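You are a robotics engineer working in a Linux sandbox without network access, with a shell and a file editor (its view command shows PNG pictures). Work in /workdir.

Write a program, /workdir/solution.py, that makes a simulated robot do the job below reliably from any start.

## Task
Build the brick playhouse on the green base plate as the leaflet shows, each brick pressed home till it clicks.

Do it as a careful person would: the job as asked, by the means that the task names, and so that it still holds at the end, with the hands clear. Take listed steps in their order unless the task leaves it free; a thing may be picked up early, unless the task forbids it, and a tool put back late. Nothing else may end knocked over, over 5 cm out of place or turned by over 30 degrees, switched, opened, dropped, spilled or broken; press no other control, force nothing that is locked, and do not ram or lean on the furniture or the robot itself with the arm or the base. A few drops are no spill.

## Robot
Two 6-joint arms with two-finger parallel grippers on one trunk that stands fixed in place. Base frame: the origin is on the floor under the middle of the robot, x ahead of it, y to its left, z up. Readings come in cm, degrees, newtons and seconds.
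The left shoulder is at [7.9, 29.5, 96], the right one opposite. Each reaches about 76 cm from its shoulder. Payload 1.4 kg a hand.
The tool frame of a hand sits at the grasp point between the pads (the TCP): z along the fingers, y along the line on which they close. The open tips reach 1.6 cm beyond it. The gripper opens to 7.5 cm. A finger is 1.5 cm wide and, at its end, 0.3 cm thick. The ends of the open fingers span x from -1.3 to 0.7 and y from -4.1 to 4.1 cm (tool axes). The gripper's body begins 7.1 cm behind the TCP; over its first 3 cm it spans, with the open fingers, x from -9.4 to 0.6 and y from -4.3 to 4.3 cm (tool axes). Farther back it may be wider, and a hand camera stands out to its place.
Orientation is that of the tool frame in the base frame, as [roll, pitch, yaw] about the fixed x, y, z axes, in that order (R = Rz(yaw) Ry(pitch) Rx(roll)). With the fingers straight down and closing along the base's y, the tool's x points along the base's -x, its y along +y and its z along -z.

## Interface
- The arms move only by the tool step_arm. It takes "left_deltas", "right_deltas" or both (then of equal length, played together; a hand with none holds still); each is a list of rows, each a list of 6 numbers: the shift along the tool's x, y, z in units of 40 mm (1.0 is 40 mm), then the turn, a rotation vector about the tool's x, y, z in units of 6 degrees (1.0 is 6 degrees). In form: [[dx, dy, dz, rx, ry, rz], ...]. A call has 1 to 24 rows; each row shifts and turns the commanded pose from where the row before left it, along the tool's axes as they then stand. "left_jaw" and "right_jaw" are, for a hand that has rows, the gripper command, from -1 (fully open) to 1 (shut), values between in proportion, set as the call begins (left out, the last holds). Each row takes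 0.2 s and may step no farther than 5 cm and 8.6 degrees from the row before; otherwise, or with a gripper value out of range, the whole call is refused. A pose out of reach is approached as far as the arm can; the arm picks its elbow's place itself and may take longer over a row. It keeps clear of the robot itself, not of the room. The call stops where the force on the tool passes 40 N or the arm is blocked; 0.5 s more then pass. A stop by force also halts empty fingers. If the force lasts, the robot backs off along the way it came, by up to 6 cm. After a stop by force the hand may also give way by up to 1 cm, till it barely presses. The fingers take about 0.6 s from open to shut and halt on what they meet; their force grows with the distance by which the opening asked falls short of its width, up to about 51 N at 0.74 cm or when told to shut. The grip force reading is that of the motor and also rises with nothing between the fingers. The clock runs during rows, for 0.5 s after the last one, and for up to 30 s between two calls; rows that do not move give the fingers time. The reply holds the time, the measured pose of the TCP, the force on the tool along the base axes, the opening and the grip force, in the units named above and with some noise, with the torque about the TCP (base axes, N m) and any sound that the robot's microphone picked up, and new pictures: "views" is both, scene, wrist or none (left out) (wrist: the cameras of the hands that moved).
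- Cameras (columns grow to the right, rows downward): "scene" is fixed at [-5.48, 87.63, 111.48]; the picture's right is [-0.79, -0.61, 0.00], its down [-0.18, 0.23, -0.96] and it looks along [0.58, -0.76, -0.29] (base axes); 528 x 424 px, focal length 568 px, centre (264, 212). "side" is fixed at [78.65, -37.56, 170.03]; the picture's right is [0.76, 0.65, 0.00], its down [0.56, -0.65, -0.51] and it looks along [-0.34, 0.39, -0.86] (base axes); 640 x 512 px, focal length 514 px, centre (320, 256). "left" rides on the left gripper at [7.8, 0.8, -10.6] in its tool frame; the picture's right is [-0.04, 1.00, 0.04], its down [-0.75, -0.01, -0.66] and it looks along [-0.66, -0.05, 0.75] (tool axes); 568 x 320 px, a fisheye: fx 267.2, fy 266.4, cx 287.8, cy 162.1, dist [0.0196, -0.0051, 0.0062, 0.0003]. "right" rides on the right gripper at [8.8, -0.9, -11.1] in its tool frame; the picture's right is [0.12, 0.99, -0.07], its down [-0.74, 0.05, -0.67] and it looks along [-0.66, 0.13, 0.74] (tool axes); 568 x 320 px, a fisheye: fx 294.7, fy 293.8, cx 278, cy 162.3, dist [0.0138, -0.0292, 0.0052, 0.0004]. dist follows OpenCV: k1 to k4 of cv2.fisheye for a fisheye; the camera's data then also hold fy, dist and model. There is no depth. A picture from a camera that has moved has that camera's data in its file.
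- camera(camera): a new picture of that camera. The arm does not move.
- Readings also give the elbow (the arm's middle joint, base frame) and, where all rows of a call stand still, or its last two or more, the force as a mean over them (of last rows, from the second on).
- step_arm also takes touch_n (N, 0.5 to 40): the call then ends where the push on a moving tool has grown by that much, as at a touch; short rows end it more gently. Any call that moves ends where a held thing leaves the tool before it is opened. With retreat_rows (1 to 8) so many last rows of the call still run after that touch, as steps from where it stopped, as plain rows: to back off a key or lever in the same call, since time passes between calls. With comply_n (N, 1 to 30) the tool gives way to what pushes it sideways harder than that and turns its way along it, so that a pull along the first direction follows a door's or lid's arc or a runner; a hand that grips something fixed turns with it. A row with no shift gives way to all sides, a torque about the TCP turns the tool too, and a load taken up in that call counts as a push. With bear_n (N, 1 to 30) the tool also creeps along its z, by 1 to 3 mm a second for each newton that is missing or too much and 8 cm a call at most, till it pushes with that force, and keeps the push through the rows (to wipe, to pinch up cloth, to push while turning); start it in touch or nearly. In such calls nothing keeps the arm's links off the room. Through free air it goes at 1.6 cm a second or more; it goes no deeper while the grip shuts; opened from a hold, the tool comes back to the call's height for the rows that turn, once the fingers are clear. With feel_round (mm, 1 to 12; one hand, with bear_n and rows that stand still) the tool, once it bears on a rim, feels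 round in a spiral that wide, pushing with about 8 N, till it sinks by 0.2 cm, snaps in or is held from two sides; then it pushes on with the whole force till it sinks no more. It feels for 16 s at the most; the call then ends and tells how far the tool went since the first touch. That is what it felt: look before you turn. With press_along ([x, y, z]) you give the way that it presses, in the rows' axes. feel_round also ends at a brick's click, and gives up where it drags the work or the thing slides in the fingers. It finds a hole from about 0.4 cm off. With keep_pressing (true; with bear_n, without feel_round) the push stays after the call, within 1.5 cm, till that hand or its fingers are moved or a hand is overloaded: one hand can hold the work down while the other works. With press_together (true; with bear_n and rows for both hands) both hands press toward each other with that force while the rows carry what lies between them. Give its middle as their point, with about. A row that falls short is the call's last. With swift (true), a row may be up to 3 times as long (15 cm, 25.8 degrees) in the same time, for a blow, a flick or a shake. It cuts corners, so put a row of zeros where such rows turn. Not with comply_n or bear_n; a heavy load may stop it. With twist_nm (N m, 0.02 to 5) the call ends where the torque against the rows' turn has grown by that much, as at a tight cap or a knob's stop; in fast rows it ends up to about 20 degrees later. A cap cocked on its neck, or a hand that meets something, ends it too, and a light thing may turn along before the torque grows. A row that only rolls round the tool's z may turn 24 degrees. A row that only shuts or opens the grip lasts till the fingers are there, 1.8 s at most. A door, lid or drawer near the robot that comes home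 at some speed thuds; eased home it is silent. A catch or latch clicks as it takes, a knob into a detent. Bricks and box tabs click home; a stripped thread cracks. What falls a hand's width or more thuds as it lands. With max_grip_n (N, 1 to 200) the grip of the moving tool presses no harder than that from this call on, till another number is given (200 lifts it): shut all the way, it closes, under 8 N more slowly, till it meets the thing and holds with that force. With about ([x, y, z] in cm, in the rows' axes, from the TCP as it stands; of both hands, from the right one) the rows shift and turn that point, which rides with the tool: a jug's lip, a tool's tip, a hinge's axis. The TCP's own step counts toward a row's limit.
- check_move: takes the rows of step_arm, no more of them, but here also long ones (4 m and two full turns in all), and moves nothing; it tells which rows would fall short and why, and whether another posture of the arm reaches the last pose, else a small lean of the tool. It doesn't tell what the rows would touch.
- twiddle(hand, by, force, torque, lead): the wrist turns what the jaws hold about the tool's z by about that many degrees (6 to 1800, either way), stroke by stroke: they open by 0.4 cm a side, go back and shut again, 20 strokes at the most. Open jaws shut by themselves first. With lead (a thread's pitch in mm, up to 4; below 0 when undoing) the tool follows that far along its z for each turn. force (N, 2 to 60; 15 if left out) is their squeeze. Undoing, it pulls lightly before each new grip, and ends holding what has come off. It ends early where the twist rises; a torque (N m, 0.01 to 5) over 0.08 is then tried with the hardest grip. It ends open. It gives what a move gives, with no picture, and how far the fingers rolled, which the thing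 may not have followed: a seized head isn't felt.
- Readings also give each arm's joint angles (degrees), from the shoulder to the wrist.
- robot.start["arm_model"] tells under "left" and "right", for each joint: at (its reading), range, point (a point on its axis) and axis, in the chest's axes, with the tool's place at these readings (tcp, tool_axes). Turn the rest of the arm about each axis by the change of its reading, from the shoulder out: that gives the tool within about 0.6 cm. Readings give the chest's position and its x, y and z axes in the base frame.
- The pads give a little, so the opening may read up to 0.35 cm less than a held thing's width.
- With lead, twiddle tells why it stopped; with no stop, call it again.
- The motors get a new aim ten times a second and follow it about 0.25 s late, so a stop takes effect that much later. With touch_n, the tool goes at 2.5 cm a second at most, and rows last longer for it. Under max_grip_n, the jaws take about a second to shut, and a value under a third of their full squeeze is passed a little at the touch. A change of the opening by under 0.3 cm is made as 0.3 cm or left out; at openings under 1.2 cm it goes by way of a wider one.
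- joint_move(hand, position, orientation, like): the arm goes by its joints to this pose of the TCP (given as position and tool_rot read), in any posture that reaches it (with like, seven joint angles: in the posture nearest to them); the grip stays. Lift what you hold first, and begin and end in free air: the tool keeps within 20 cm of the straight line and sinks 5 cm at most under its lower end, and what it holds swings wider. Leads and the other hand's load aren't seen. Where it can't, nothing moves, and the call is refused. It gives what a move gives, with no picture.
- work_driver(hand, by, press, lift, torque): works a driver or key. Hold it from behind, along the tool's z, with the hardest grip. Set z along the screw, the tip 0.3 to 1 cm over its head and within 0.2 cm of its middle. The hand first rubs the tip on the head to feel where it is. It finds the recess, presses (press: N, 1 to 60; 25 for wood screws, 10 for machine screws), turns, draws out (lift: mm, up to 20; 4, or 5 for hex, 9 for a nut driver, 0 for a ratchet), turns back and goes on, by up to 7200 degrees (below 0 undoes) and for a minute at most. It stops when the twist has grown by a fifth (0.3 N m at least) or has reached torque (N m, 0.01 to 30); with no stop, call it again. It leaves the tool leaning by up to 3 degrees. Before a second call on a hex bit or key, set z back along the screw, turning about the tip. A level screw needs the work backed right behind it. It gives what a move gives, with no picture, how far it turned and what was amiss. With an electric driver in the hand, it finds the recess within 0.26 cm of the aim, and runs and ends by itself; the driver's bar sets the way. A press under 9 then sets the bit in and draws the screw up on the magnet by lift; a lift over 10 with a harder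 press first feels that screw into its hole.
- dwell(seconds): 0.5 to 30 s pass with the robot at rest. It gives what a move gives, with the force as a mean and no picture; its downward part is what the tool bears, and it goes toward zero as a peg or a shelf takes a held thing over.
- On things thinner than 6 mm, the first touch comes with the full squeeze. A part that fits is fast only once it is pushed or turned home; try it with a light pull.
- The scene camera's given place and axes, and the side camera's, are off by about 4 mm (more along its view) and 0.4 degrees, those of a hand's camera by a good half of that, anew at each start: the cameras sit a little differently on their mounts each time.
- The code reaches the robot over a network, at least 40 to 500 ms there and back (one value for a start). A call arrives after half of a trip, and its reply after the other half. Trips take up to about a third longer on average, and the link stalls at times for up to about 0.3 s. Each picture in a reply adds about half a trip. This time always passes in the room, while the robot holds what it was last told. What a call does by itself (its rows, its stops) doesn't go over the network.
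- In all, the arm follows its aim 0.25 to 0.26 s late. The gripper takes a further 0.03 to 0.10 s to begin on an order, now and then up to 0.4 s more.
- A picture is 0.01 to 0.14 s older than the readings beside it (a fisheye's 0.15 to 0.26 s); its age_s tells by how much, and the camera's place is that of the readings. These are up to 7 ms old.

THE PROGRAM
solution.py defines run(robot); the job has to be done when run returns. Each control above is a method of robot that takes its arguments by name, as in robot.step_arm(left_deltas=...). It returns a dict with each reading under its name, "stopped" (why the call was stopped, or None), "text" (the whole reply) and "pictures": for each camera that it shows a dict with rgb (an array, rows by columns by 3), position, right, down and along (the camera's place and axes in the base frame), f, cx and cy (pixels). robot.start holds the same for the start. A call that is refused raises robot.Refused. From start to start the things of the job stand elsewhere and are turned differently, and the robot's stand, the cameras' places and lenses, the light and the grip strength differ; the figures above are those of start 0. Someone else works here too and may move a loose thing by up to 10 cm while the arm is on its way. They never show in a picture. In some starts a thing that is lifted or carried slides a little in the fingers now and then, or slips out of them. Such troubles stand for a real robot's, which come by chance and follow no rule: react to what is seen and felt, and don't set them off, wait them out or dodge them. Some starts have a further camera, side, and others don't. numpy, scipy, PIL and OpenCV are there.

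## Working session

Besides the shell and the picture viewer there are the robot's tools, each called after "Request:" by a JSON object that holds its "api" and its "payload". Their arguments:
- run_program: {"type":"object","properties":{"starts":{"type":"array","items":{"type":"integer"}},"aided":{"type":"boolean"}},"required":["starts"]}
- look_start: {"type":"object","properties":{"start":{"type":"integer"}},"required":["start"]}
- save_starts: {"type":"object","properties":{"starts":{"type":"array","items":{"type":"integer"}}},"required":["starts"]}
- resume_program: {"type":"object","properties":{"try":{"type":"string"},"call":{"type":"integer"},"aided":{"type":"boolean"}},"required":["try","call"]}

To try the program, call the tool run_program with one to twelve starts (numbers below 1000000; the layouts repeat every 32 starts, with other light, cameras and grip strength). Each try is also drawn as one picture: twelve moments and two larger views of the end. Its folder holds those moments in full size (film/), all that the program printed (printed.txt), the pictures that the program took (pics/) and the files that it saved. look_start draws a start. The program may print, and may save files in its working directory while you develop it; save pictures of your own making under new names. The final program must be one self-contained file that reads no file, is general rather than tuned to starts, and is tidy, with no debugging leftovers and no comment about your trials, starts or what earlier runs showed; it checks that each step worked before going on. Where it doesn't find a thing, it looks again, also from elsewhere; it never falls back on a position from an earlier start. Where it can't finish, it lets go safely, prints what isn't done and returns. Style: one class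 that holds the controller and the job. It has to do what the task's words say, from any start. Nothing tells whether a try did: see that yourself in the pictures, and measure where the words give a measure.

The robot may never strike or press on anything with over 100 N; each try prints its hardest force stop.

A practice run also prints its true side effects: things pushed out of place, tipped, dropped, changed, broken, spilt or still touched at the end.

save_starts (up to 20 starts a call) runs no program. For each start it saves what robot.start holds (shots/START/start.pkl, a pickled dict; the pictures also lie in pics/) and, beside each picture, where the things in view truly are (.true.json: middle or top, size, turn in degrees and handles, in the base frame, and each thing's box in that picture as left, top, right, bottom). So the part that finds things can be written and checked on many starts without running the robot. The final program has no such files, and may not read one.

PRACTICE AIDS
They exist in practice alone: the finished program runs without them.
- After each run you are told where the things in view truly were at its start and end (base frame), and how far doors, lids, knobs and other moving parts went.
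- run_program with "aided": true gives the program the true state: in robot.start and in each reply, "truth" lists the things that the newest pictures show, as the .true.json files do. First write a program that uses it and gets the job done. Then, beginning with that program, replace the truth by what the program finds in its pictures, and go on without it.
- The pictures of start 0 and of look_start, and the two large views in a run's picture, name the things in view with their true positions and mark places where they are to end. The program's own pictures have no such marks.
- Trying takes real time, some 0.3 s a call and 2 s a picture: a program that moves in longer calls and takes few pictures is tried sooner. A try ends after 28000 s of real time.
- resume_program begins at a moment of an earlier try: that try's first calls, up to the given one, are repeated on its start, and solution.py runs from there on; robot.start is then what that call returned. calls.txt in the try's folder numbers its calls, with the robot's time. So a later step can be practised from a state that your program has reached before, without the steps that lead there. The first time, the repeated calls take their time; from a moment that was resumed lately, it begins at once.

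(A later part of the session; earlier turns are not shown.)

View /workdir/v/a.png

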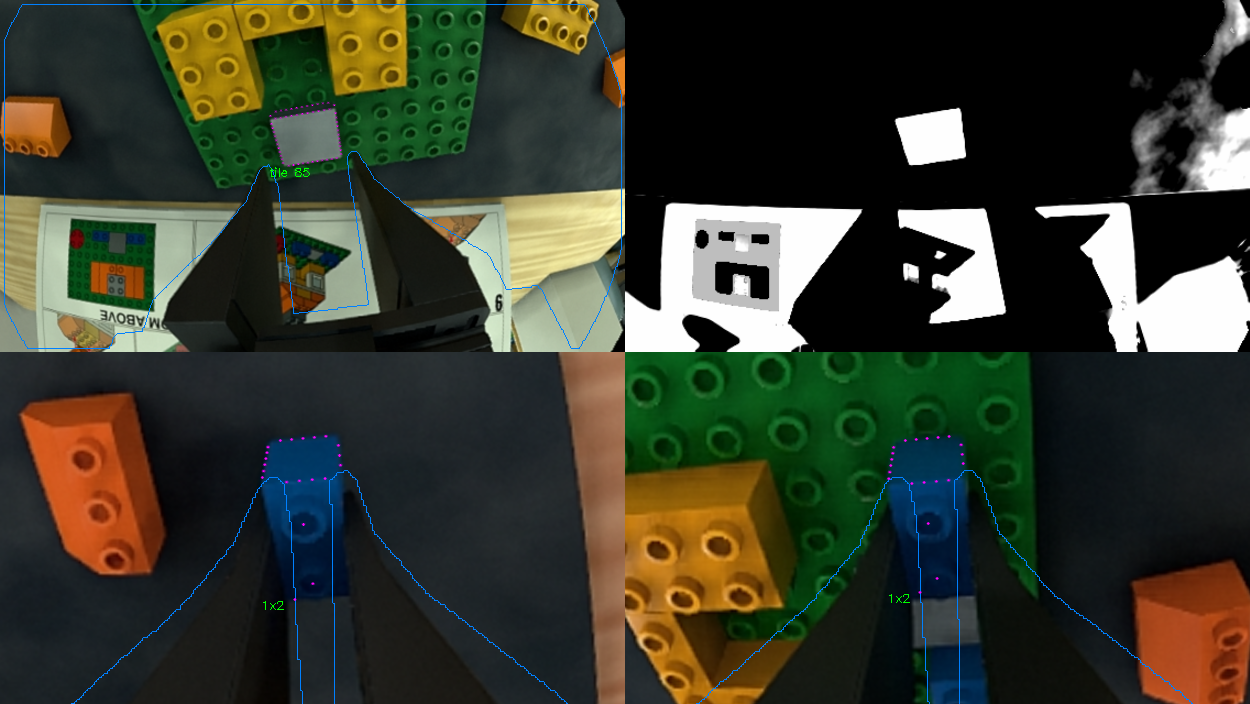

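```bash
cd /workdir
./lg 030_start195 | sed -n '/=== 16/,$p' | cut -c1-150 | head -8; ./lg 030_start195 | sed -n '/=== 0 yel/,/grip/p' | cut -c1-190 ; cd dev; ./pv 030_start195:170,171,172,173 z=1.1 after; python - <<'E'
import re,glob,numpy as np,collections
H=collections.defaultdict(list)
for d in glob.glob('/workdir/runs/02[56]*')+glob.glob('/workdir/runs/030*'):
    T=open(d+'/log.txt').read()
    for blk in re.split(r'(?m)^(?=\[\d+\|\d+\] ===)',T)[1:]:
        z=[float(m.split()[2]) for m in re.findall(r' seat \[(.*?)\]',blk)]; z=[x for x in z if x<.9]
        if z: H[re.match(r'\S+ === \d+ (.*) t ',blk)[1]].append(z[0])
for k,v in H.items(): print(k,len(v),np.percentile(v,(0,5,25,50,75,95,100)).round(2))
E
```

```text
[562|164] === 16 orange slope t 1130.6 cpu 81 min 37.1
[562|164] pick orange slope [ 17.88 -36.73 74.7 ] lean 10 sc .75
step 8: the orange slope is not where it was; trying again
[592|174] pick orange slope [ 16.91 -36.24 74.28] lean 2 sc .66
step 8: there is no way to grip the orange slope; trying again
step 8: there is no way to bring the orange slope to its seat; trying again
step 8: there is no way to bring the orange slope to its seat; trying again
step 8: there is no way to bring the orange slope to its seat; trying again
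[47|20] === 0 yellow 1x2 brick t 121.7 cpu 14 min 2.6
[47|20] pick yellow 1x2 brick [ 23.37 -41.49 74.94] lean 0 sc .85
step 2: the yellow 1x2 brick is not where it was; trying again
 !! stopped None ["right hand out of reach, approached as far as the arm can: row 17 (row 17: the arm would meet the robot's body; short by .6 cm and 5.0 degrees)"]
step 2: the right arm was stopped: out of reach; trying again
 !! stopped None ["right hand out of reach, approached as far as the arm can: row 1 (row 1: the arm would meet the robot's body; short by 1.1 cm and 2.0 degrees)"]
step 2: the right arm was stopped: out of reach; trying again
[63|26] pick yellow 1x2 brick [36.48 37.41 73.98] lean 2 sc .69
[68|27] grip left sc .76 slant 0 miss [-.07 -.01 .04] {}
yellow 1x2 brick 34 [-0.15  0.05  0.13  0.2   0.29  0.54  0.89]
yellow 2x3 brick 96 [0.14 0.2  0.28 0.33 0.38 0.42 0.46]
grey tile 34 [0.02 0.13 0.19 0.23 0.27 0.35 0.4 ]
blue 1x2 brick 64 [-0.3   0.07  0.15  0.27  0.35  0.48  0.58]
red round brick 31 [0.17 0.2  0.24 0.27 0.33 0.42 0.44]
yellow 1x6 brick 61 [0.23 0.24 0.27 0.31 0.38 0.43 0.79]
white window 60 [0.1  0.13 0.19 0.22 0.34 0.43 0.76]
white 3x6 plate 29 [0.25 0.29 0.32 0.35 0.4  0.44 0.78]
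orange slope 110 [0.14 0.21 0.27 0.32 0.38 0.46 0.52]
dark grey 2x2 brick 26 [0.11 0.16 0.21 0.25 0.32 0.38 0.38]
```

View /workdir/v/a.png

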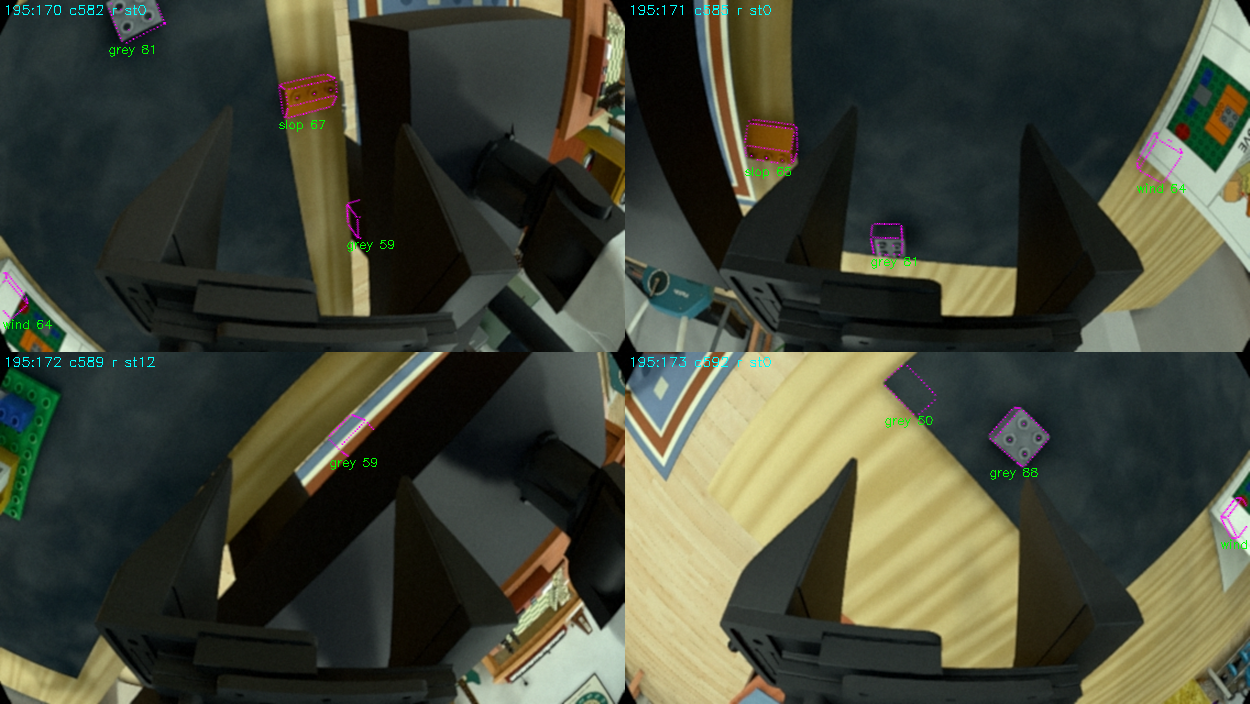

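```bash
cd /workdir && ls && ls dev dev/src && wc -l dev/src/*.py && cat dev/src/o_build.py
```

```text
dev
hops
lg
pics
runs
shots
sm
solution.py
start0
v
dev:
__pycache__
cal.pkl
cal1.py
chk
cl
dbg.py
e1.py
ed.py
fing.py
frozen
go.sh
kin.py
lab.py
lab2.py
lab3.py
lint.py
mk.sh
pv
resume.txt
sheet.py
sol.py
src
t1.py
tbias.py
theld.py
tplan.py
tsite.py
tsurvey.py
vis0.py
wrap.py

dev/src:
__pycache__
a_geom.py
b_parts.py
c_vision.py
d_find.py
e_bricks.py
f_plan.py
g_grips.py
k_moves.py
l_look.py
m_plan.py
n_hands.py
o_build.py
p_site.py
q_job.py
   192 dev/src/a_geom.py
   149 dev/src/b_parts.py
   208 dev/src/c_vision.py
   124 dev/src/d_find.py
   230 dev/src/e_bricks.py
    66 dev/src/f_plan.py
   138 dev/src/g_grips.py
   129 dev/src/k_moves.py
   161 dev/src/l_look.py
    90 dev/src/m_plan.py
   158 dev/src/n_hands.py
   182 dev/src/o_build.py
    98 dev/src/p_site.py
   109 dev/src/q_job.py
  2034 total

    # ------------------------------------------------------------ pressing a brick home

    def sight_seat(self, seat, loaded=True):
        """From one picture of both the held part and the house: the tool's goal, and how far the part is from it."""
        view = self.picture(self.held.hand, loaded)
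        self.check_grip(view)
        tool = self.tool(view.hand)
        goal = self.sight_house(view) @ seat.pose @ inv(self.held.pose) @ inv(view.tool) @ tool
        miss, ray = ((tool - goal) @ self.held.pose)[:3, 3], (view.pose - view.tool @ self.held.pose)[:3, 3]
        # A picture tells least along its rays; the height of what the part rests on makes up for that.
        level = seat.wall - 0.06 if 0 < seat.wall < miss[2] + 0.18 else LEAD_IN
        slides = np.clip(miss[2] - np.linspace(level, min(miss[2], level), 6), -0.3, 0.25)
        asides = (miss - np.outer(slides, ray / ray[2])) * (1, 1, 0)
        return Record(goal=goal, miss=miss, aside=asides[0], least=norm(asides).min(), twist=step_of(tool @ inv(goal))[3:])

    def sight_house(self, view):
        """The plate's pose in a picture that has to show it."""
        if not view.plate_studs:
            self.plate_lost = True
            raise RuntimeError('the base plate is not where it was')
        return view.pose @ view.plate

    def approach(self, place, way_round):
        """Brings the held brick over its seat, a little away from the bricks beside that."""
        hand, seat = self.held.hand, Record(pose=place.pose @ way_round)
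        if place.kind is SLOPE:
            seat.pose = seat.pose @ turn(Y, -0.4)       # the low end first, as no fingertip can press there
        beside = [other for other in self.built if other.pose[2, 3] == place.pose[2, 3] and (
            np.abs(other.pose - place.pose)[:2, 3] < (other.kind.size + place.kind.size)[:2] / 2 + 0.1).all()]
        seat.away = sum(np.sign((place.pose - other.pose)[0, 3]) for other in beside) * self.plate[:3, 0]
        seat.wall = max([other.kind.size[2] for other in beside], default=0)
        self.attempt = Record(hand=hand, pose=self.plate @ seat.pose @ inv(self.held.pose))
        self.travel(hand, shift(0.3 * seat.away + (seat.wall + 2.2) * Z) @ self.attempt.pose)
        for _ in range(3):
            seen = self.sight_seat(seat, loaded=False)
            if norm(seen.miss[:2]) > 2.5 or norm(seen.twist) > 15:
                raise RuntimeError(f'the {place.kind.name} is not over its seat')
            self.settle(hand, shift(0.3 * seat.away + (seat.wall + 1) * Z) @ seen.goal, 0.12, 0.3)
            if norm(seen.miss[:2] - 0.3 * seat.away[:2]) < 0.8 and norm(seen.twist) < 3:
                break
        return seat, seen

    def land(self, seat, seen):
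        """Sets the held brick on its studs, by sight and in small hops. Tells whether it has come down on them.

        Each hop aims where the studs are most likely to catch it, given the places where they did not.
        """
        self.touches, self.sounds, self.presses = self.touches + 1, [], 0
        rest = self.leading(self.held.hand, shift(-0.04 * seat.away * (seat.wall > 1) + 0.2 * Z) @ seen.goal)
        offsets = grid(*[np.linspace(-0.24, 0.24, 25)] * 2, [0])
        hope, scatter = np.exp(-norm(offsets) / 0.03), np.exp(-0.5 * (norm(offsets - offsets[:, None]) / 0.05) ** 2)
        heights, stuck, stops = [], 0, 0
        for hop in range(30):
            way = [up(1.2) @ rest] * (hop > 0) + [up(0.4) @ rest, rest]
            if seat.wall and seen.miss[2] > max(seat.wall - 0.4, 0.46):
                way[:-2] = [shift(0.3 * seat.away + z * Z) @ rest for z in (seat.wall + 0.9, max(seat.wall - 1, 0.3))]
            stops += not self.touch_down(way)
            seen, last = self.sight_seat(seat), seen
            height, near = seen.miss[2], seen.least < 0.3 and seen.miss[2] < 0.6
            dragged = norm((seen.goal - last.goal)[:2, 3]) > 0.17
            stuck = stuck + 1 + dragged if hop and near and norm(seen.aside - last.aside) < 0.025 else 0
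            top = np.median(heights or [np.inf])
            caught = seen.least < 0.1 + 0.04 * stuck + 0.08 * (hop > 2 and height < top - 0.06)
            if self.held_low():
                caught = seen.least < 0.05 + 0.04 * stuck and (stuck or height < top - 0.04)
            if self.sounds[-1:] == ['click'] or near and caught and self.press_in_hand(seat, seen, stuck):
                return True
            if stops > 1 or hop > 6 and top > 0.62:
                break
            heights.append(height)
            hope *= 1 - 0.8 * np.exp(-0.5 * (norm(offsets - seen.aside) / 0.03) ** 2)
            error, pivot = seen.aside - offsets[(scatter @ hope).argmax()], (rest @ self.held.pose)[:3, 3]
            step = -(0.6 if hop else 0.85) * error - 0.03 * seat.away * (seat.wall > 1)
            rest = shift(pivot + step) @ turn(-0.6 * seen.twist) @ shift(-pivot) @ rest
        return stuck > 0

    def touch_down(self, way):
        """Leads the held part down through poses, then rubs it lightly on what it meets."""
        hand, point = self.held.hand, self.held.pose[:3, 3]
        readings = reading_for(hand, np.array(way), self.errors[hand])
        forces = np.vstack([-1.0 * Z, ring(0.8, -1.5, 6), -3.5 * Z])
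        return self.play(hand, [*readings, *(pushing_aim(hand, readings[-1], point, force) for force in forces)],
                         stride=0.8, pause=1, views='wrist')

    def press_in_hand(self, seat, seen, stuck):
        """Presses down the held brick, which the studs seem to have caught. Tells whether it may be let go."""
        hand, point = self.held.hand, self.held.pose[:3, 3]
        if self.held_low():
            # Pressed home, it would leave the fingertips jammed between itself and the next studs.
            return self.push(hand, up(LEAD_IN) @ seen.goal, point, -5 * Z, stride=0.6)
        forces = np.outer([min(21 + 3 * stuck, 29)] * 6 + [3], -Z)
        self.push(hand, seen.goal, point, forces, stride=0.9, pause=1, views='wrist')
        return (self.sounds[-1:] == ['click'] or stuck > 1
                or self.sight_seat(seat).miss[2] < max(seen.miss[2] - 0.1, 0.1))

    def held_low(self):
        return apply(self.held_grip()[0], FINGER_RIM)[:, 2].min() < STUD_HEIGHT + 0.1 or self.held.kind.size[2] == FLAT

    def leave_on_studs(self):
        """Lets go of a brick on the house.

        Fingertips that open against the studs beside it would take the plate along, so they rise with no grip on either.
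        """
        hand, width = self.held.hand, self.held.width
        self.play(hand, [up(0.1) @ self.reading(hand)], stride=1)
        gaps = [gap for gap in width + np.array([1.6, 1.1])
                if part_clearance(self.house(), apply(self.tool(hand), hand_points(round(gap, 1)))).min() > 0.2]
        gap = max(gaps, default=width + (0.2 if self.held_low() else 0.7))
        for tries, slack_gap in enumerate(width + np.array([0.035, 0, 0.07, -0.03, 0.1] * 2)):
            self.play(hand, [], gap=gap, pause=2)
            if self.gap(hand) > gap - (0.09 if gap < width + 0.3 else 0.15):
                self.held = None
                return self.rise(hand, 4.5)
            self.play(hand, [], gap=0, pause=1)
            self.play(hand, [], gap=slack_gap, pause=2)
            if not tries:
                self.rise(hand, 0.8)
            gap = width + 0.5
        raise LookupError('the fingertips are caught between the studs')

    def clicked(self):
        """Whether the last brick is home: one that has popped off as often as it clicked is pressed once more."""
        return self.sounds[-1:] == ['click'] and (self.presses or self.sounds.count('click') > self.sounds.count('pop'))

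    def best_press(self, point):
        """The best way to set the shut fingertips on a point of the house: hand, pose and the tip's point."""
        yaws, pitches = grid(range(0, 360, 90), range(-30, 31, 5)).T
        axes, options = self.plate @ turn(Z, yaws) @ FINGERS_DOWN @ turn(Y, pitches), []
        for hand in SIDE:
            tips = np.outer(np.clip(-axes[:, 2, 0] / 0.1, -1, 1), 0.55 * X) + (TIP + self.longer.get(hand, 0)) * Z
            poses = shift(point - apply(axes, tips[:, None])[:, 0]) @ axes
            near = (poses[:, :3, 1] @ self.tool(hand)[:3, 1] > 0.9) & (norm((poses - self.tool(hand))[:, :3, 3]) < 8)
            costs = self.costs(hand, up(1) @ poses) + self.costs(hand, up(3) @ poses) + np.abs(pitches) / 12
            costs += yaws % 180 / 90 + 2 * ~near
            best = costs.argmin()
            options.append(Record(hand=hand, pose=poses[best], tip=tips[best], near=near[best], cost=costs[best]))
        return min(options, key=lambda option: option.cost)

    def off_seat(self, view, place):
        """The last brick as a picture shows it, and how far it is from its seat across the line of sight."""
        plate = view.pose @ view.plate
        others = standing(plate, self.built)[1:]
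        evidence = evidence_for(view, self.palette[view.hand], place.kind, others)
        part = fitted(view, place.kind, plate @ place.pose, np.eye(4), (0.3, 0.3, 0.3, 3, 3, 3), evidence, others)
        if not part or part.score < 0.4:
            return None, np.inf
        part.level, part.detail = True, 0
        return part, norm(np.cross((part.pose - plate @ place.pose)[:3, 3], unit((view.pose - part.pose)[:3, 3])))

    def press_home(self, place):
        """Takes the next step in pressing a brick that has been let go on its studs. Tells whether it is home.

        It is pressed with the shut fingertips, which leaves it free to sit level, and harder each time.
        """
        kind, view = place.kind, self.picture(self.working)
        if self.clicked():
            return True
        seat = view.pose @ view.plate @ place.pose
        along = (0, 0, 0.25, -0.25, 0, 0)[self.presses] * kind.size[0] * (kind is not SLOPE)
        press = self.attempt = self.best_press((seat @ shift(along, 0, kind.hull.corners[:, 2].max()))[:3, 3])
        hand = press.hand
        if not press.near:
            self.travel(hand, up(3) @ press.pose, FULL_GAP)
            return False
        part, off = self.off_seat(view, place)
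        if self.presses == 5 and off < 0.12:
            return True
        if self.presses == 5 or off > (0.55 if self.presses < 2 else 0.33):
            self.sight_house(view)
            self.unpressed, self.loose = [], self.loose + [part] * bool(part)
            self.miss(seat[:3, 3])
            raise RuntimeError(f'the {kind.name} has not clicked')
        studs = min(kind.size[:2].prod() / PITCH ** 2, 10)
        force = min((11 + 1.9 * studs) * 1.3 ** max(self.presses - self.sounds.count('pop'), 0), 42)
        self.follow(hand, [up(2) @ press.pose], gap=0, pause=1)
        self.settle(hand, up(1.2) @ press.pose, 0.15, 0.5)
        self.touches, self.presses = self.touches + 1, self.presses + 1
        self.push(hand, self.leading(hand, press.pose), press.tip, np.outer((0, -2, -force, -force, -force, 0), Z), stride=1)
        self.follow(hand, [up(3) @ press.pose], stride=1.5)
        self.play(hand, [], gap=FULL_GAP, pause=3, views='wrist')
        return False
```

```bash
cd /workdir && cat dev/ed.py && cat dev/go.sh && cat dev/wrap.py
```

```text
import sys,glob
def rep(old,new,n=1):
    hits=[f for f in sorted(glob.glob('/workdir/dev/src/*.py')) if old in open(f).read()]
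    assert len(hits)==1,(len(hits),old[:70])
    s=open(hits[0]).read(); assert n==0 or s.count(old)==n,(s.count(old),old[:70])
    open(hits[0],'w').write(s.replace(old,new))
def fun(text):
    """replaces the function or method that text defines"""
    import re
    text=text.strip('\n')+'\n'; m=re.match(r'( *)def (\w+)\(',text); ind,name=m.groups()
    pat=re.compile(r'^%sdef %s\(.*?\n(?:(?:%s +.*|)\n)*'%(ind,name,ind),re.M)
    hits=[f for f in sorted(glob.glob('/workdir/dev/src/*.py')) if pat.search(open(f).read())]
    assert len(hits)==1,(name,hits)
    s=open(hits[0]).read(); m=pat.search(s); old=m.group(0); tail=old[len(old.rstrip('\n'))+1:]
    open(hits[0],'w').write(s[:m.start()]+text+tail+s[m.end():])
def show(*names):
    import re
    s=''.join(open(f).read() for f in sorted(glob.glob('/workdir/dev/src/*.py')))
    for name in names:
        m=re.search(r'^( *)def %s\(.*?\n(?:(?:\1 +.*|)\n)*'%name,s,re.M); print(m.group(0).rstrip()+'\n')
if __name__=='__main__': show(*sys.argv[1:])
#!/bin/bash
# freezes the present source for a run
cd /workdir/dev && sh mk.sh && mkdir -p frozen && cp sol.py wrap.py dbg.py frozen/ && sed -i "s#sys.path.insert(0,'/workdir/dev')#pass#" frozen/dbg.py && rm -f STOP && cat > /workdir/solution.py <<'F'
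import sys; sys.path.insert(0,'/workdir/dev/frozen')
import sol, wrap
def run(robot):
    wrap.main(sol, robot)
F
"""dev wrapper: logs every picture and call"""
import sys,pickle,time,os,traceback,copy
import numpy as np, cv2
cv2.setNumThreads(1)
np.set_printoptions(precision=2, suppress=True, linewidth=190)
def slim(parts): return [dict({k:v for k,v in vars(p).items() if k!='kind'},kind=p.kind.name) for p in parts]
T0=time.time(); MAXT=9
def make(sol):
    class Dev(sol.Builder):
        n=0; pics=0
        def play(s,hand,aims,**k):
            r=super().play(hand,aims,**k)
            with open('calls.pkl','ab') as f: pickle.dump(dict(n=s.robot.n,hand=hand,aim=s.aim[hand],aims=np.array(aims),reading=s.reading(hand),ok=r,k=k,reply={a:b for a,b in s.reply.items() if a not in('pictures','truth')}),f)
            if s.reply.get('heard'): s.P('     heard',s.reply['heard'])
            if not r: print('   !! stopped',s.reply['stopped'],sol.re.findall('.*out of reach.*',s.reply['text']) if not s.reply['stopped'] else '')
            return r
        def camera_reading(s,h): return super().camera_reading(h) if h in s.reply.get('pictures',{}) else np.eye(4)
        def state(s): return dict(errors=s.errors,plate=s.plate,mat=s.mat,built=len(s.built+s.unpressed),loose=slim(s.loose),held=s.held and slim([s.held])[0],mount=s.mount,palette=s.palette,aim=s.aim,parked=s.parked)
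        def picture(s,hand,*a):
            st=copy.deepcopy(s.state())
            v=super().picture(hand,*a)
            with open('views.pkl','ab') as f: pickle.dump(dict(i=s.pics,call=s.robot.n,hand=hand,reply=s.reply,before=st,plate=s.plate,errors=s.errors,studs=v.plate_studs),f)
            v.i=s.pics; s.pics+=1
            return v
        def P(s,*a): print('[%d|%d]'%(s.robot.n,s.pics),*a,flush=True)
        def tr(s,kind,p):
            from dbg import NAMES
            T=[t for t in s.reply.get('truth',[]) if NAMES[t['name']].name==kind.name and np.linalg.norm(np.array(t['centre'])-p)<3]
            return T[0] if T else None
        def pick_up(s,part,onward):
            s.P('pick',part.kind.name,sol.middle_of(part),'lean %d sc %.2f'%(sol.lean(part.pose),part.score)); super().pick_up(part,onward)
        def lower(s,hand,part,goal):
            super().lower(hand,part,goal); s.P('  grip',hand,'sc %.2f slant %d'%(part.score,180-sol.lean(goal)),'miss',(s.tool(hand)-goal)[:3,3],{k:round(float(v),2) for k,v in s.longer.items()})
        def leave_on_studs(s):
            n=s.robot.n; super().leave_on_studs()
            if s.robot.n-n>3: s.P('  WEDGED',s.robot.n-n)
        def check_grip(s,view):
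            p=s.held.pose; super().check_grip(view); d=sol.step_of(sol.inv(sol.shift(p[:3,3]))@s.held.pose@sol.inv(p)@sol.shift(p[:3,3]))
            s.P('  held sc %.2f'%s.held.score,d,'gap',s.gap(s.held.hand))
        def sight_seat(s,sp,**k):
            g=super().sight_seat(sp,**k); h=s.held.hand; T=s.tool(h); ax=sol.unit(T[:3,1]*(1,1,0))
            s.P('  seat',g.miss,'aside',np.array([np.cross(ax,-sol.Z),ax])@g.aside,'rot',sol.step_of(sol.inv(g.goal)@T)[3:].round(1),'Fz',s.reply[h+'_wrist_force'][2]); return g
        def put_down(s,stop): s.P('  put down',stop.pose[:3,3],'lean %d tip %d'%(sol.lean(stop.pose),sol.norm(sol.step_of(stop.tip)[3:]))); super().put_down(stop)
        def approach(s,place,w): s.save(); return super().approach(place,w)
        def land(s,*a): r=super().land(*a); s.P('  engaged',r,s.sounds,'slant %d'%(180-sol.lean(s.tool(s.held.hand)))); return r
        def off_seat(s,*a): r=super().off_seat(*a); s.P('  off %.2f'%r[1],r[0] and (r[0].pose-a[0].pose@a[0].plate@a[1].pose)[:3,3],s.attempt.hand,'slant %d'%(180-sol.lean(s.attempt.pose))); return r
        def press_home(s,place):
            r=super().press_home(place)
            if r: s.P('  HOME',s.sounds,s.presses)
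            return r
        def persist(s,name,step,*a):
            s.P('===',len(s.built),a[0].kind.name if a else name,'t',s.reply['time'],'cpu %d'%time.process_time(),'min %.1f'%((time.time()-T0)/60)); s.troubles=0
            s.save()
            try: super().persist(name,step,*a)
            except LookupError: traceback.print_exc(file=open('tb.txt','w')); raise
        def recover(s):
            s.troubles+=1
            if s.troubles>MAXT or os.path.exists('/workdir/dev/STOP'): raise KeyboardInterrupt
            super().recover()
        def choose_site(s):
            p=super().choose_site(); s.P('site',s.plate[:2,3],'%d ->'%sol.heading(s.plate[:3,0]),p[:2,3],'%d'%sol.heading(p[:3,0]),s.site_costs(np.array([s.plate,s.plate@sol.turn(sol.Z,180),p])),s.slides_to(p[None])[1].sum()); return p
        def slide_plate(s,way): super().slide_plate(way); s.P('slid',s.plate[:2,3],'%d'%sol.heading(s.plate[:3,0]))
        def dump(s): return {k:v for k,v in vars(s).items() if k not in('robot','reply','yaws','loose','built','held','keep_free','unpressed')}|dict(loose=slim(s.loose),built=len(s.built),held=s.held and slim([s.held])[0])
        def save(s): pickle.dump(s.dump(),open('state%d.pkl'%s.robot.n,'wb'))
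        def restore(s,f):
            d=pickle.load(open(f,'rb')); BY={k.name:k for k in sol.KINDS}; vars(s).update(d)
            for p in s.palette.values(): p.yellow=getattr(p,'yellow',.07)
            s.loose=[sol.Record(**dict(p,kind=BY[p['kind']])) for p in d['loose']]; s.built=sol.HOUSE[:d['built']]; s.held=d.get('held') and sol.Record(**dict(d['held'],kind=BY[d['held']['kind']])); s.robot.n=int(f.split('state')[-1][:-4])
        def survey(s):
            super().survey(); import collections
            c=collections.Counter(p.kind.name for p in s.loose); c.subtract(s.needed())
            s.P('survey',{k:v for k,v in c.items() if v},np.sort([p.score for p in s.loose])[:4],'mat',s.mat.half); pickle.dump(s.state(),open('state.pkl','wb')); return True
    return Dev
class Count:
    def __init__(s,robot): s.r=robot; s.n=0; s.start=robot.start; s.Refused=robot.Refused
    def __getattr__(s,name):
        def f(**k):
            s.n+=1; return getattr(s.r,name)(**k)
        return f
def main(sol,robot,job=None):
    out=sys.stdout; sys.stdout=open('log.txt','w',buffering=1)
    b=make(sol)(Count(robot))
    try:
        if robot.start['time']>0:
            line=min((l.split() for l in open('/workdir/dev/resume.txt')),key=lambda l:sum(np.linalg.norm(pickle.load(open(l[0],'rb'))['aim'][h][:3,3]-robot.start[h+'_position']) for h in sol.SIDE))+[99]; b.restore(line[0])
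        if job: job(b)
        elif robot.start['time']>0:
            if not b.built and b.site is None: b.persist('step 1',b.set_plate)
            for place in sol.HOUSE[len(b.built):len(b.built)+int(line[1])]: b.persist('step',b.next_brick,place); b.built.append(b.unpressed.pop())
            b.withdraw()
        else: b.build()
    except BaseException: traceback.print_exc(file=open('tb.txt','w')); print('EXC',repr(sys.exc_info()[1]))
    b.P('END built',len(b.built),'t',b.reply['time'],'cpu %d'%time.process_time(),'MB',__import__('resource').getrusage(0).ru_maxrss//1000)
    sys.stdout=out; print('built',len(b.built))
```

```bash
cd /workdir && cat dev/src/e_bricks.py dev/src/q_job.py
```

```text
# ---------------------------------------------------------------- finding loose bricks

def tones(tints, neutral):
    """How much warmer and how much greener some tints are than a neutral one."""
    red, green, blue = np.moveaxis(tints / neutral / (tints / neutral).sum(axis=-1, keepdims=True), -1, 0)
    return red - blue, green - 1 / 3


def palette_of(views, mat):
    """How the mat, the table and the yellow bricks look to one camera."""
    places = apply(mat.pose, grid(np.arange(-mat.half[0] - 5, mat.half[0], 0.6),
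                                  np.arange(-mat.half[1] - 8, mat.half[1] + 8, 0.6), [0]))
    beyond = off_mat(mat, places)
    on, off = (np.vstack([sample(np.dstack([view.tint, view.light]), project(view, own))[in_sight(view, own, [])]
                          for view in views]) for own in (places[beyond < -1.5], places[beyond > 2]))
    *tint, light = np.median(on, axis=0)
    warmth, green = tones(on[:, :3], tint)
    # The hues of yellow, orange and red shift together; they keep their distances.
    hues, choices = (green / np.maximum(warmth, 0.1))[warmth > 0.38], np.linspace(-0.07, 0.2, 55)
    support = sum(np.sqrt(np.exp(-((hues - choices[:, None] + less) / 0.03) ** 2).sum(axis=1)) for less in (0, 0.15, 0.39))
    return Record(tint=tint, light=light, wood=np.median(tones(off[:, :3], tint)[0]), yellow=choices[support.argmax()])


def colours_in(view, palette):
    """For each colour of brick, how much each pixel speaks for it (1) or against it (-1)."""
    (warmth, green), light = tones(view.tint, palette.tint), np.log(view.light / palette.light)
    warm, redder = (warmth - max(0.37, palette.wood + 0.1)) / 0.05, palette.yellow * warmth - green
    signs = {'yellow': [warm, (0.04 - redder) / 0.015],
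             'orange': [warm, (redder - 0.025) / 0.015, (0.15 - redder) / 0.02],
             'red': [(warmth - 0.25) / 0.05, (redder - 0.12) / 0.03],
             'blue': [(-0.14 - warmth) / 0.05, (0.07 - green) / 0.03],
             'grey': [(min(0.15, 0.035 + palette.wood / 2) - warmth) / 0.02, (warmth + 0.06) / 0.02,
                      (0.03 - np.abs(green)) / 0.01, (light - 0.27) / 0.1]}
    colours = {colour: np.clip(np.min(terms, axis=0), -1, 1).astype(np.float32) for colour, terms in signs.items()}
    unclaimed = np.max(list(colours.values()), axis=0) <= 0
    for colour, evidence in colours.items():
        evidence[ndimage.binary_fill_holes(evidence > 0) & (unclaimed if colour == 'grey' else evidence <= 0)] = 0.5
    return colours


def detail_at(view, points):
    """How well things at these points show: in pixels to the cm, and less where seen at a slant."""
    return pixels_per_cm(view, points) * np.clip(1.25 * unit(view.pose[:3, 3] - points)[..., 2], 0, 1)


def supports(mat, house, eye, point, radius):
    """What a part of that radius, seen in line with a point, may lie on: surfaces, and if they are surely level."""
    floor = shift(*point[:2], mat.pose[2, 3])
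    beyond = float(off_mat(mat, point))
    found = [floor] * (beyond < 1) + [up(-MAT_THICKNESS) @ floor] * (beyond > 0)
    level = not -1 < beyond < radius + 0.5
    if not level:
        downhill = unit(off_mat(mat, point + 0.1 * np.eye(3)) - beyond)
        found += [up(-0.4) @ floor @ turn(np.cross(Z, downhill), angle) for angle in (14, 28)]
    for part in house[::-1]:
        top = middle_of(part)[2] + part.kind.size[2] / 2 + STUD_HEIGHT
        over = eye + (point - eye) * (top + 0.7 - eye[2]) / (point[2] - eye[2])
        beside = float(outside(part.kind.body, apply(inv(part.pose), over[None] - (0.8 + STUD_HEIGHT) * Z))[0])
        if beside < radius:
            return found * (beside > 0) + [up(top - floor[2, 3]) @ floor, up(FLAT + STUD_HEIGHT) @ floor], False
    return found, level


def judge(view, part, result, evidence):
    """How well a fitted part explains the picture: about 0.8 where it is right."""
    inside = silhouette(view, part).view(np.uint8)
    width = 2 * int(0.2 * pixels_per_cm(view, middle_of(part))) + 7
    around = cv2.dilate(inside, np.ones((width, width))) > cv2.dilate(inside, np.ones((5, 5)))
    own = evidence[inside > 0]
    filled, spilt = (own > 0).sum() / ((own != 0).sum() + 1), (evidence[around] > 0).sum() / (around.sum() + 1)
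    studs = (result.studs.sum() + 0.3) / (len(result.studs) + 0.5)
    share = 0.4 if len(part.kind.studs) else 1
    edges = (result.outline.sum() + share * result.inner.sum()) / (len(result.outline) + share * len(result.inner) + 1)
    return 0.6 * edges + 0.22 * filled - 0.3 * spilt + 0.25 * studs


def fitted(view, kind, pose, axes, spread, evidence, blockers, rounds=2):
    """A part fitted from a pose that is in doubt by spread along and about the axes, with its score."""
    starts, found = [(pose, evidence, 0.45)], []
    if not len(kind.studs):
        # The sides of a tile may look like the mat, which makes its top pass for the whole of it.
        to_eye = unit(view.pose[:3, 3] - pose[:3, 3])
        starts += [(shift(step * to_eye * (1, 1, 0)) @ pose, None, 0.2) for step in (0, 0.3, 0.6)]
    for start, cue, reach in starts:
        part, moved = Record(kind=kind, pose=start), np.zeros(6)
        for window in (reach, 0.2)[:rounds]:
            result = fit(view, [part], shift(middle_of(part) - axes[:3, 3]) @ axes, spread, blockers, window, cue)
            if result is None:
                break
            part.pose, moved = result.motion @ part.pose, moved + result.step
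        else:
            part.score = judge(view, part, result, evidence) - 0.004 * norm(moved[2:5] / spread[2:5]) ** 2
            found.append(part)
    return max(found, key=lambda part: part.score, default=None)


def refine(view, kind, pose, level, evidence, blockers, rounds=1):
    """The loose part of a kind that fits the picture near a pose, or None."""
    spread = (0.7, 0.7, 0.25, 0.8, 0.8, 12) if level else (0.7, 0.7, 0.4, 10, 10, 12)
    part = fitted(view, kind, pose, np.eye(4), spread, evidence, blockers, rounds if level else 2)
    if part and part.score > 0.55 and kind.size[0] > FULL_GAP:
        slipped = [fitted(view, kind, part.pose @ shift(way * PITCH * X), np.eye(4), spread, evidence, blockers, 1)
                   for way in (1, -1)]
        part = max([part] + [other for other in slipped if other and other.score > part.score + 0.02],
                   key=lambda part: part.score)
    if part:
        part.level, part.score = level, part.score - 0.04 * round(lean(part.pose) / 100)
        part.seen = in_sight(view, apply(part.pose, kind.edges[:, 0]), blockers, 0).mean()
        part.detail = detail_at(view, middle_of(part)) * part.seen ** 2
    return part


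def between_pads(kind, pose):
    """A part's pose in the tool frame once the pads have turned it square to themselves and centred it."""
    closing = pose[1, :3]
    face = np.eye(3)[np.abs(closing).argmax()] * closing
    if kind.shape == 'round' and not face[2]:
        face = closing * (1, 1, 0)
    axis, middle = np.cross(pose[:3, :3] @ unit(face), Y), apply(pose, kind.hull.middle[None])[0]
    return shift(middle * (1, 0, 1)) @ turn(unit(axis), np.degrees(np.arcsin(norm(axis)))) @ shift(-middle) @ pose


def evidence_for(view, palette, kind, others):
    """Which pixels speak for a kind's colour and which against it, leaving out other parts of that colour."""
    evidence = colours_in(view, palette)[kind.colour] * view.open
    for part in others:
        if part.kind.colour == kind.colour:
            evidence[silhouette(view, part) & (evidence > 0)] = 0
    return evidence


def fit_held(view, held, palette, house):
    """The held part as a picture shows it: where it was, unless another place between the pads is clearly better."""
    view = Record(**{**vars(view), 'open': past_hand(view, held.width + 0.7)})
    evidence = evidence_for(view, palette, held.kind, house[1:])
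    wobble = 1.5 if held.kind is WINDOW and held.width < 2 else 0.05     # a fingertip may sink into the opening
    spin = 8 if held.kind is ROUND else wobble

    def fit_from(pose, doubt, handicap):
        part = fitted(view, held.kind, view.tool @ pose, view.tool, (doubt, 0.2, doubt, wobble, 12 * doubt ** 1.5, spin),
                      evidence, house[1:], 1 + (doubt > 0.2)) or Record(score=0, pose=view.tool @ pose)
        return Record(score=part.score - handicap, pose=inv(view.tool) @ part.pose)

    found = [fit_from(held.pose, held.doubt, 0), fit_from(held.pose, 0.5, 0.025)]
    if max(part.score for part in found) < held.score - 0.05:
        found += [fit_from(shift(x, 0, z + 1) @ turn(Y, pitch) @ up(-1) @ held.pose, 0.5, 0.11)
                  for x, z, pitch in grid((-0.7, 0, 0.7), (-0.3, 0.4), (-16, 0, 16))]
    return max(found, key=lambda part: part.score)


def identify(view, pixel, evidence, kinds, mat, house, blockers):
    """The part that best explains a patch of colour round a pixel, or None."""
    point, found = on_level(view, pixel, mat.pose[2, 3] + 0.7), []
    for downs in (slice(0, 1), slice(1, None)):
        guesses = []
        for kind in kinds:
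            (surfaces, level), own = supports(mat, house, view.pose[:3, 3], point, kind.body.radius), []
            for surface, down in itertools.product(surfaces, kind.downs[downs]):
                if abs(down[2]) == 1 or lean(surface) < 1:
                    yaws = np.arange(0, 360 / (kind.symmetry if abs(down[2]) == 1 else 1), 36 / kind.body.radius)
                    poses = surface @ turn(Z, yaws) @ resting(kind, down)
                    middle = apply(poses[0], kind.body.middle[None])[0]
                    poses = shift(on_level(view, pixel, middle[2]) - middle) @ poses
                    poses, gains = slide_onto(view, evidence[kind.colour], kind, poses, 0.85 * kind.body.radius)
                    other = np.argmax(poses[:, :3, :3].reshape(-1, 9) @ poses[0, :3, :3].ravel() < 2.7)
                    own += [Record(gain=gains[n], kind=kind, pose=poses[n], level=level) for n in {0, other}]
            guesses += sorted(own, key=lambda guess: -guess.gain)[:4]
        for guess in guesses:
            if guess.gain > max(0.55 * max(guess.gain for guess in guesses), 1.2):
                found.append(refine(view, guess.kind, guess.pose, guess.level, evidence[guess.kind.colour], blockers))
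        found = [part for part in found if part]
        if any(part.score > 0.78 for part in found):
            break
    for part in sorted(found, key=lambda part: -part.score)[:3 * all(part.score < 0.72 for part in found)]:
        found += filter(None, [refine(view, part.kind, part.pose, False, evidence[part.kind.colour], blockers)])
    return max(found, key=lambda part: part.score, default=None)


def find_bricks(view, palette, mat, house, carried, known, kinds):
    """The loose parts as they are after this picture: the known ones checked, and new ones added."""
    colours, kept, unsure = colours_in(view, palette), [], []
    places = on_level(view, np.moveaxis(np.indices(view.light.shape)[::-1], 0, -1), mat.pose[2, 3] + 0.7)
    scales, ahead = pixels_per_cm(view, places), (places - mat.pose[:3, 3]) @ mat.pose[:3, 0]
    wanted = (off_mat(mat, places) < 16) & (np.abs(ahead) < mat.half[0] + 6) & (detail_at(view, places) > 6.5)
    wanted &= off_leaflet(mat, places) > 1
    free = view.open & (off_leaflet(mat, places) > -0.5)

    def claim(part):
        free[cv2.dilate(silhouette(view, part).view(np.uint8), np.ones((3, 3))) > 0] = False

    def admit(part, least):
        if part and part.score > least:
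            claim(part)
            rivals = [other for other in kept if part_clearance([other], middle_of(part)) < 0.3]
            apart = part_clearance(fixed[1:], middle_of(part)) > 0.2 and off_leaflet(mat, middle_of(part)) > 0.7
            if apart and part.seen > 0.5 and all(part.score > rival.score for rival in rivals):
                kept[:] = [other for other in kept if not any(other is rival for rival in rivals)] + [part]

    fixed = house + carried
    for part in fixed[1:]:
        claim(part)
    for old in sorted(known, key=lambda part: -pixels_per_cm(view, middle_of(part))):
        seen = in_sight(view, apply(old.pose, old.kind.edges[:, 0]), fixed + kept, 0).mean()
        detail = detail_at(view, middle_of(old)) * seen ** 2
        if seen > 0.6 and detail > min(0.8 * old.detail, 10):
            new = refine(view, old.kind, old.pose, old.level, colours[old.kind.colour] * free, fixed + kept, 2)
            if not new or new.score < (0.76 if detail < 1.4 * old.detail else 0.86):
                unsure.append(new)
                continue
            old = new
        kept.append(old)
        claim(old)
    for colour in sorted({kind.colour for kind in kinds}, reverse=True):
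        tried = np.zeros_like(free)
        for _ in range(8):
            mask = cv2.morphologyEx(((colours[colour] > 0) & free).view(np.uint8), cv2.MORPH_CLOSE, np.ones((3, 3)))
            depth = cv2.distanceTransform(mask, cv2.DIST_L2, 3) / scales * (wanted & ~tried)
            _, deepest, _, pixel = cv2.minMaxLoc(depth)
            if deepest < 0.5:
                break
            family = ('yellow', 'orange') if colour in ('yellow', 'orange') else (colour,)
            part = identify(view, pixel, {name: colours[name] * free for name in family},
                            [kind for kind in kinds if kind.colour in family], mat, house, fixed + kept)
            tried |= norm(places - places[pixel[::-1]]) < 2.5
            admit(part, 0.5)
    for part in unsure:
        admit(part, 0.62)
    return kept

    # ------------------------------------------------------------ the job

    def fetch(self, place):
        """Picks up the brick that is best for a seat, or else moves something that is in the way."""
        parts = self.find(place.kind)
        on_plate = [part for part in parts if part_clearance(self.house()[:1], middle_of(part) * (1, 1, 0)
                                                             + self.plate[2, 3] * Z) < 0.5]
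        parts = on_plate or parts
        outlooks = [self.outlook(place, self.plate, part) for part in parts]
        costs = [self.best_grip(part, outlook.onward).cost for part, outlook in zip(parts, outlooks)]
        part, outlook = parts[np.argmin(costs)], outlooks[np.argmin(costs)]
        if min(costs) < DEAD_END:
            return self.pick_up(part, outlook.onward)
        if self.look_closer(part):
            return None
        point = middle_of(part) if outlook.from_stop.min() < DEAD_END else (self.plate @ place.pose)[:3, 3]
        for other in sorted(self.loose, key=lambda other: part_clearance([other], point, 20)):
            if other is not part and norm(middle_of(other) - point) < 14:
                if self.best_grip(other).cost < DEAD_END:
                    self.keep_free = [Record(kind=PLATE, pose=shift(*point[:2], self.plate[2, 3]))]
                    return self.move_aside(other, self.plate)
        raise RuntimeError(f'there is no way to bring the {place.kind.name} to its seat')

    def set_on(self, place):
        """Sets the held brick on its seat and lets go, or else puts it down for a better grip."""
        held, self.keep_free = self.held, []
        cost, way_round = self.seat_costs(held.hand, place, self.plate, self.held_grip(), held.width)
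        stop = self.best_stop(self.outlook(place, self.plate))
        if not held.square or min(stop.cost + 1, DEAD_END) < cost[0]:
            self.put_down(stop)
            return
        over_seat, landed = self.approach(place, way_round[0]), True
        try:
            landed = self.land(*over_seat)
        except RuntimeError as trouble:
            print(f'step {place.step}: {trouble}; letting go, as the studs may hold the brick')
        if not landed:
            raise RuntimeError(f'the {place.kind.name} does not go onto its studs')
        self.leave_on_studs()
        self.unpressed = [place]

    def next_brick(self, place):
        """Takes the next step in filling a seat. Tells whether its brick is home."""
        if self.unpressed:
            return self.press_home(place)
        if not self.held:
            self.fetch(place)
        elif self.held.kind is place.kind:
            self.set_on(place)
        else:
            self.put_by(self.plate)
        return False

    def persist(self, name, step, *arguments):
        """Repeats a step till it tells that it is done, and puts things right where it goes wrong."""
        self.failed, troubled = [], False
        for _ in range(40):
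            try:
                if troubled:
                    self.recover()
                troubled = False
                if step(*arguments):
                    return
            except (RuntimeError, self.robot.Refused) as trouble:
                print(f'{name}: {trouble}; trying again')
                troubled = True
        raise LookupError(f'{name} could not be done')

    def recover(self):
        """Notes where a step went wrong, draws the hand back, and makes sure of what it holds and of the plate."""
        hand, attempt, self.attempt, self.site = self.working, self.attempt, None, None
        self.failed += [attempt] * bool(attempt)
        if self.held and self.gap(hand) < self.held.width - 0.9:
            self.held = None
            self.miss(self.tool(hand)[:3, 3])
        if attempt and self.clearance(apply(self.tool(hand), hand_points(round(self.gap(hand)), 2))).min() < 1:
            self.rise(hand, 3)
        if self.plate_lost:
            self.find_plate()

    def withdraw(self):
        """Takes the next step in getting both hands empty and clear of the work. Tells whether they are."""
        if self.held:
            self.put_by(self.plate)
        for hand in sorted(SIDE, key=lambda hand: hand != self.working):
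            self.park(hand)
        return True

    def build(self):
        try:
            self.persist('making room', self.withdraw)
            self.persist('looking round', self.survey)
            self.persist('step 1', self.set_plate)
            for place in HOUSE:
                self.persist(f'step {place.step}', self.next_brick, place)
                self.built.append(self.unpressed.pop())
            print('The playhouse is built.')
        except LookupError as trouble:
            left = ', '.join(f'{place.kind.name} (step {place.step})' for place in HOUSE[len(self.built):])
            print(f'Giving up, as {trouble}. Not pressed home: {left}.')
        try:
            self.persist('getting the hands clear', self.withdraw)
        except LookupError as trouble:
            print(f'Stopping here, as {trouble}.')


def run(robot):
    Builder(robot).build()
```

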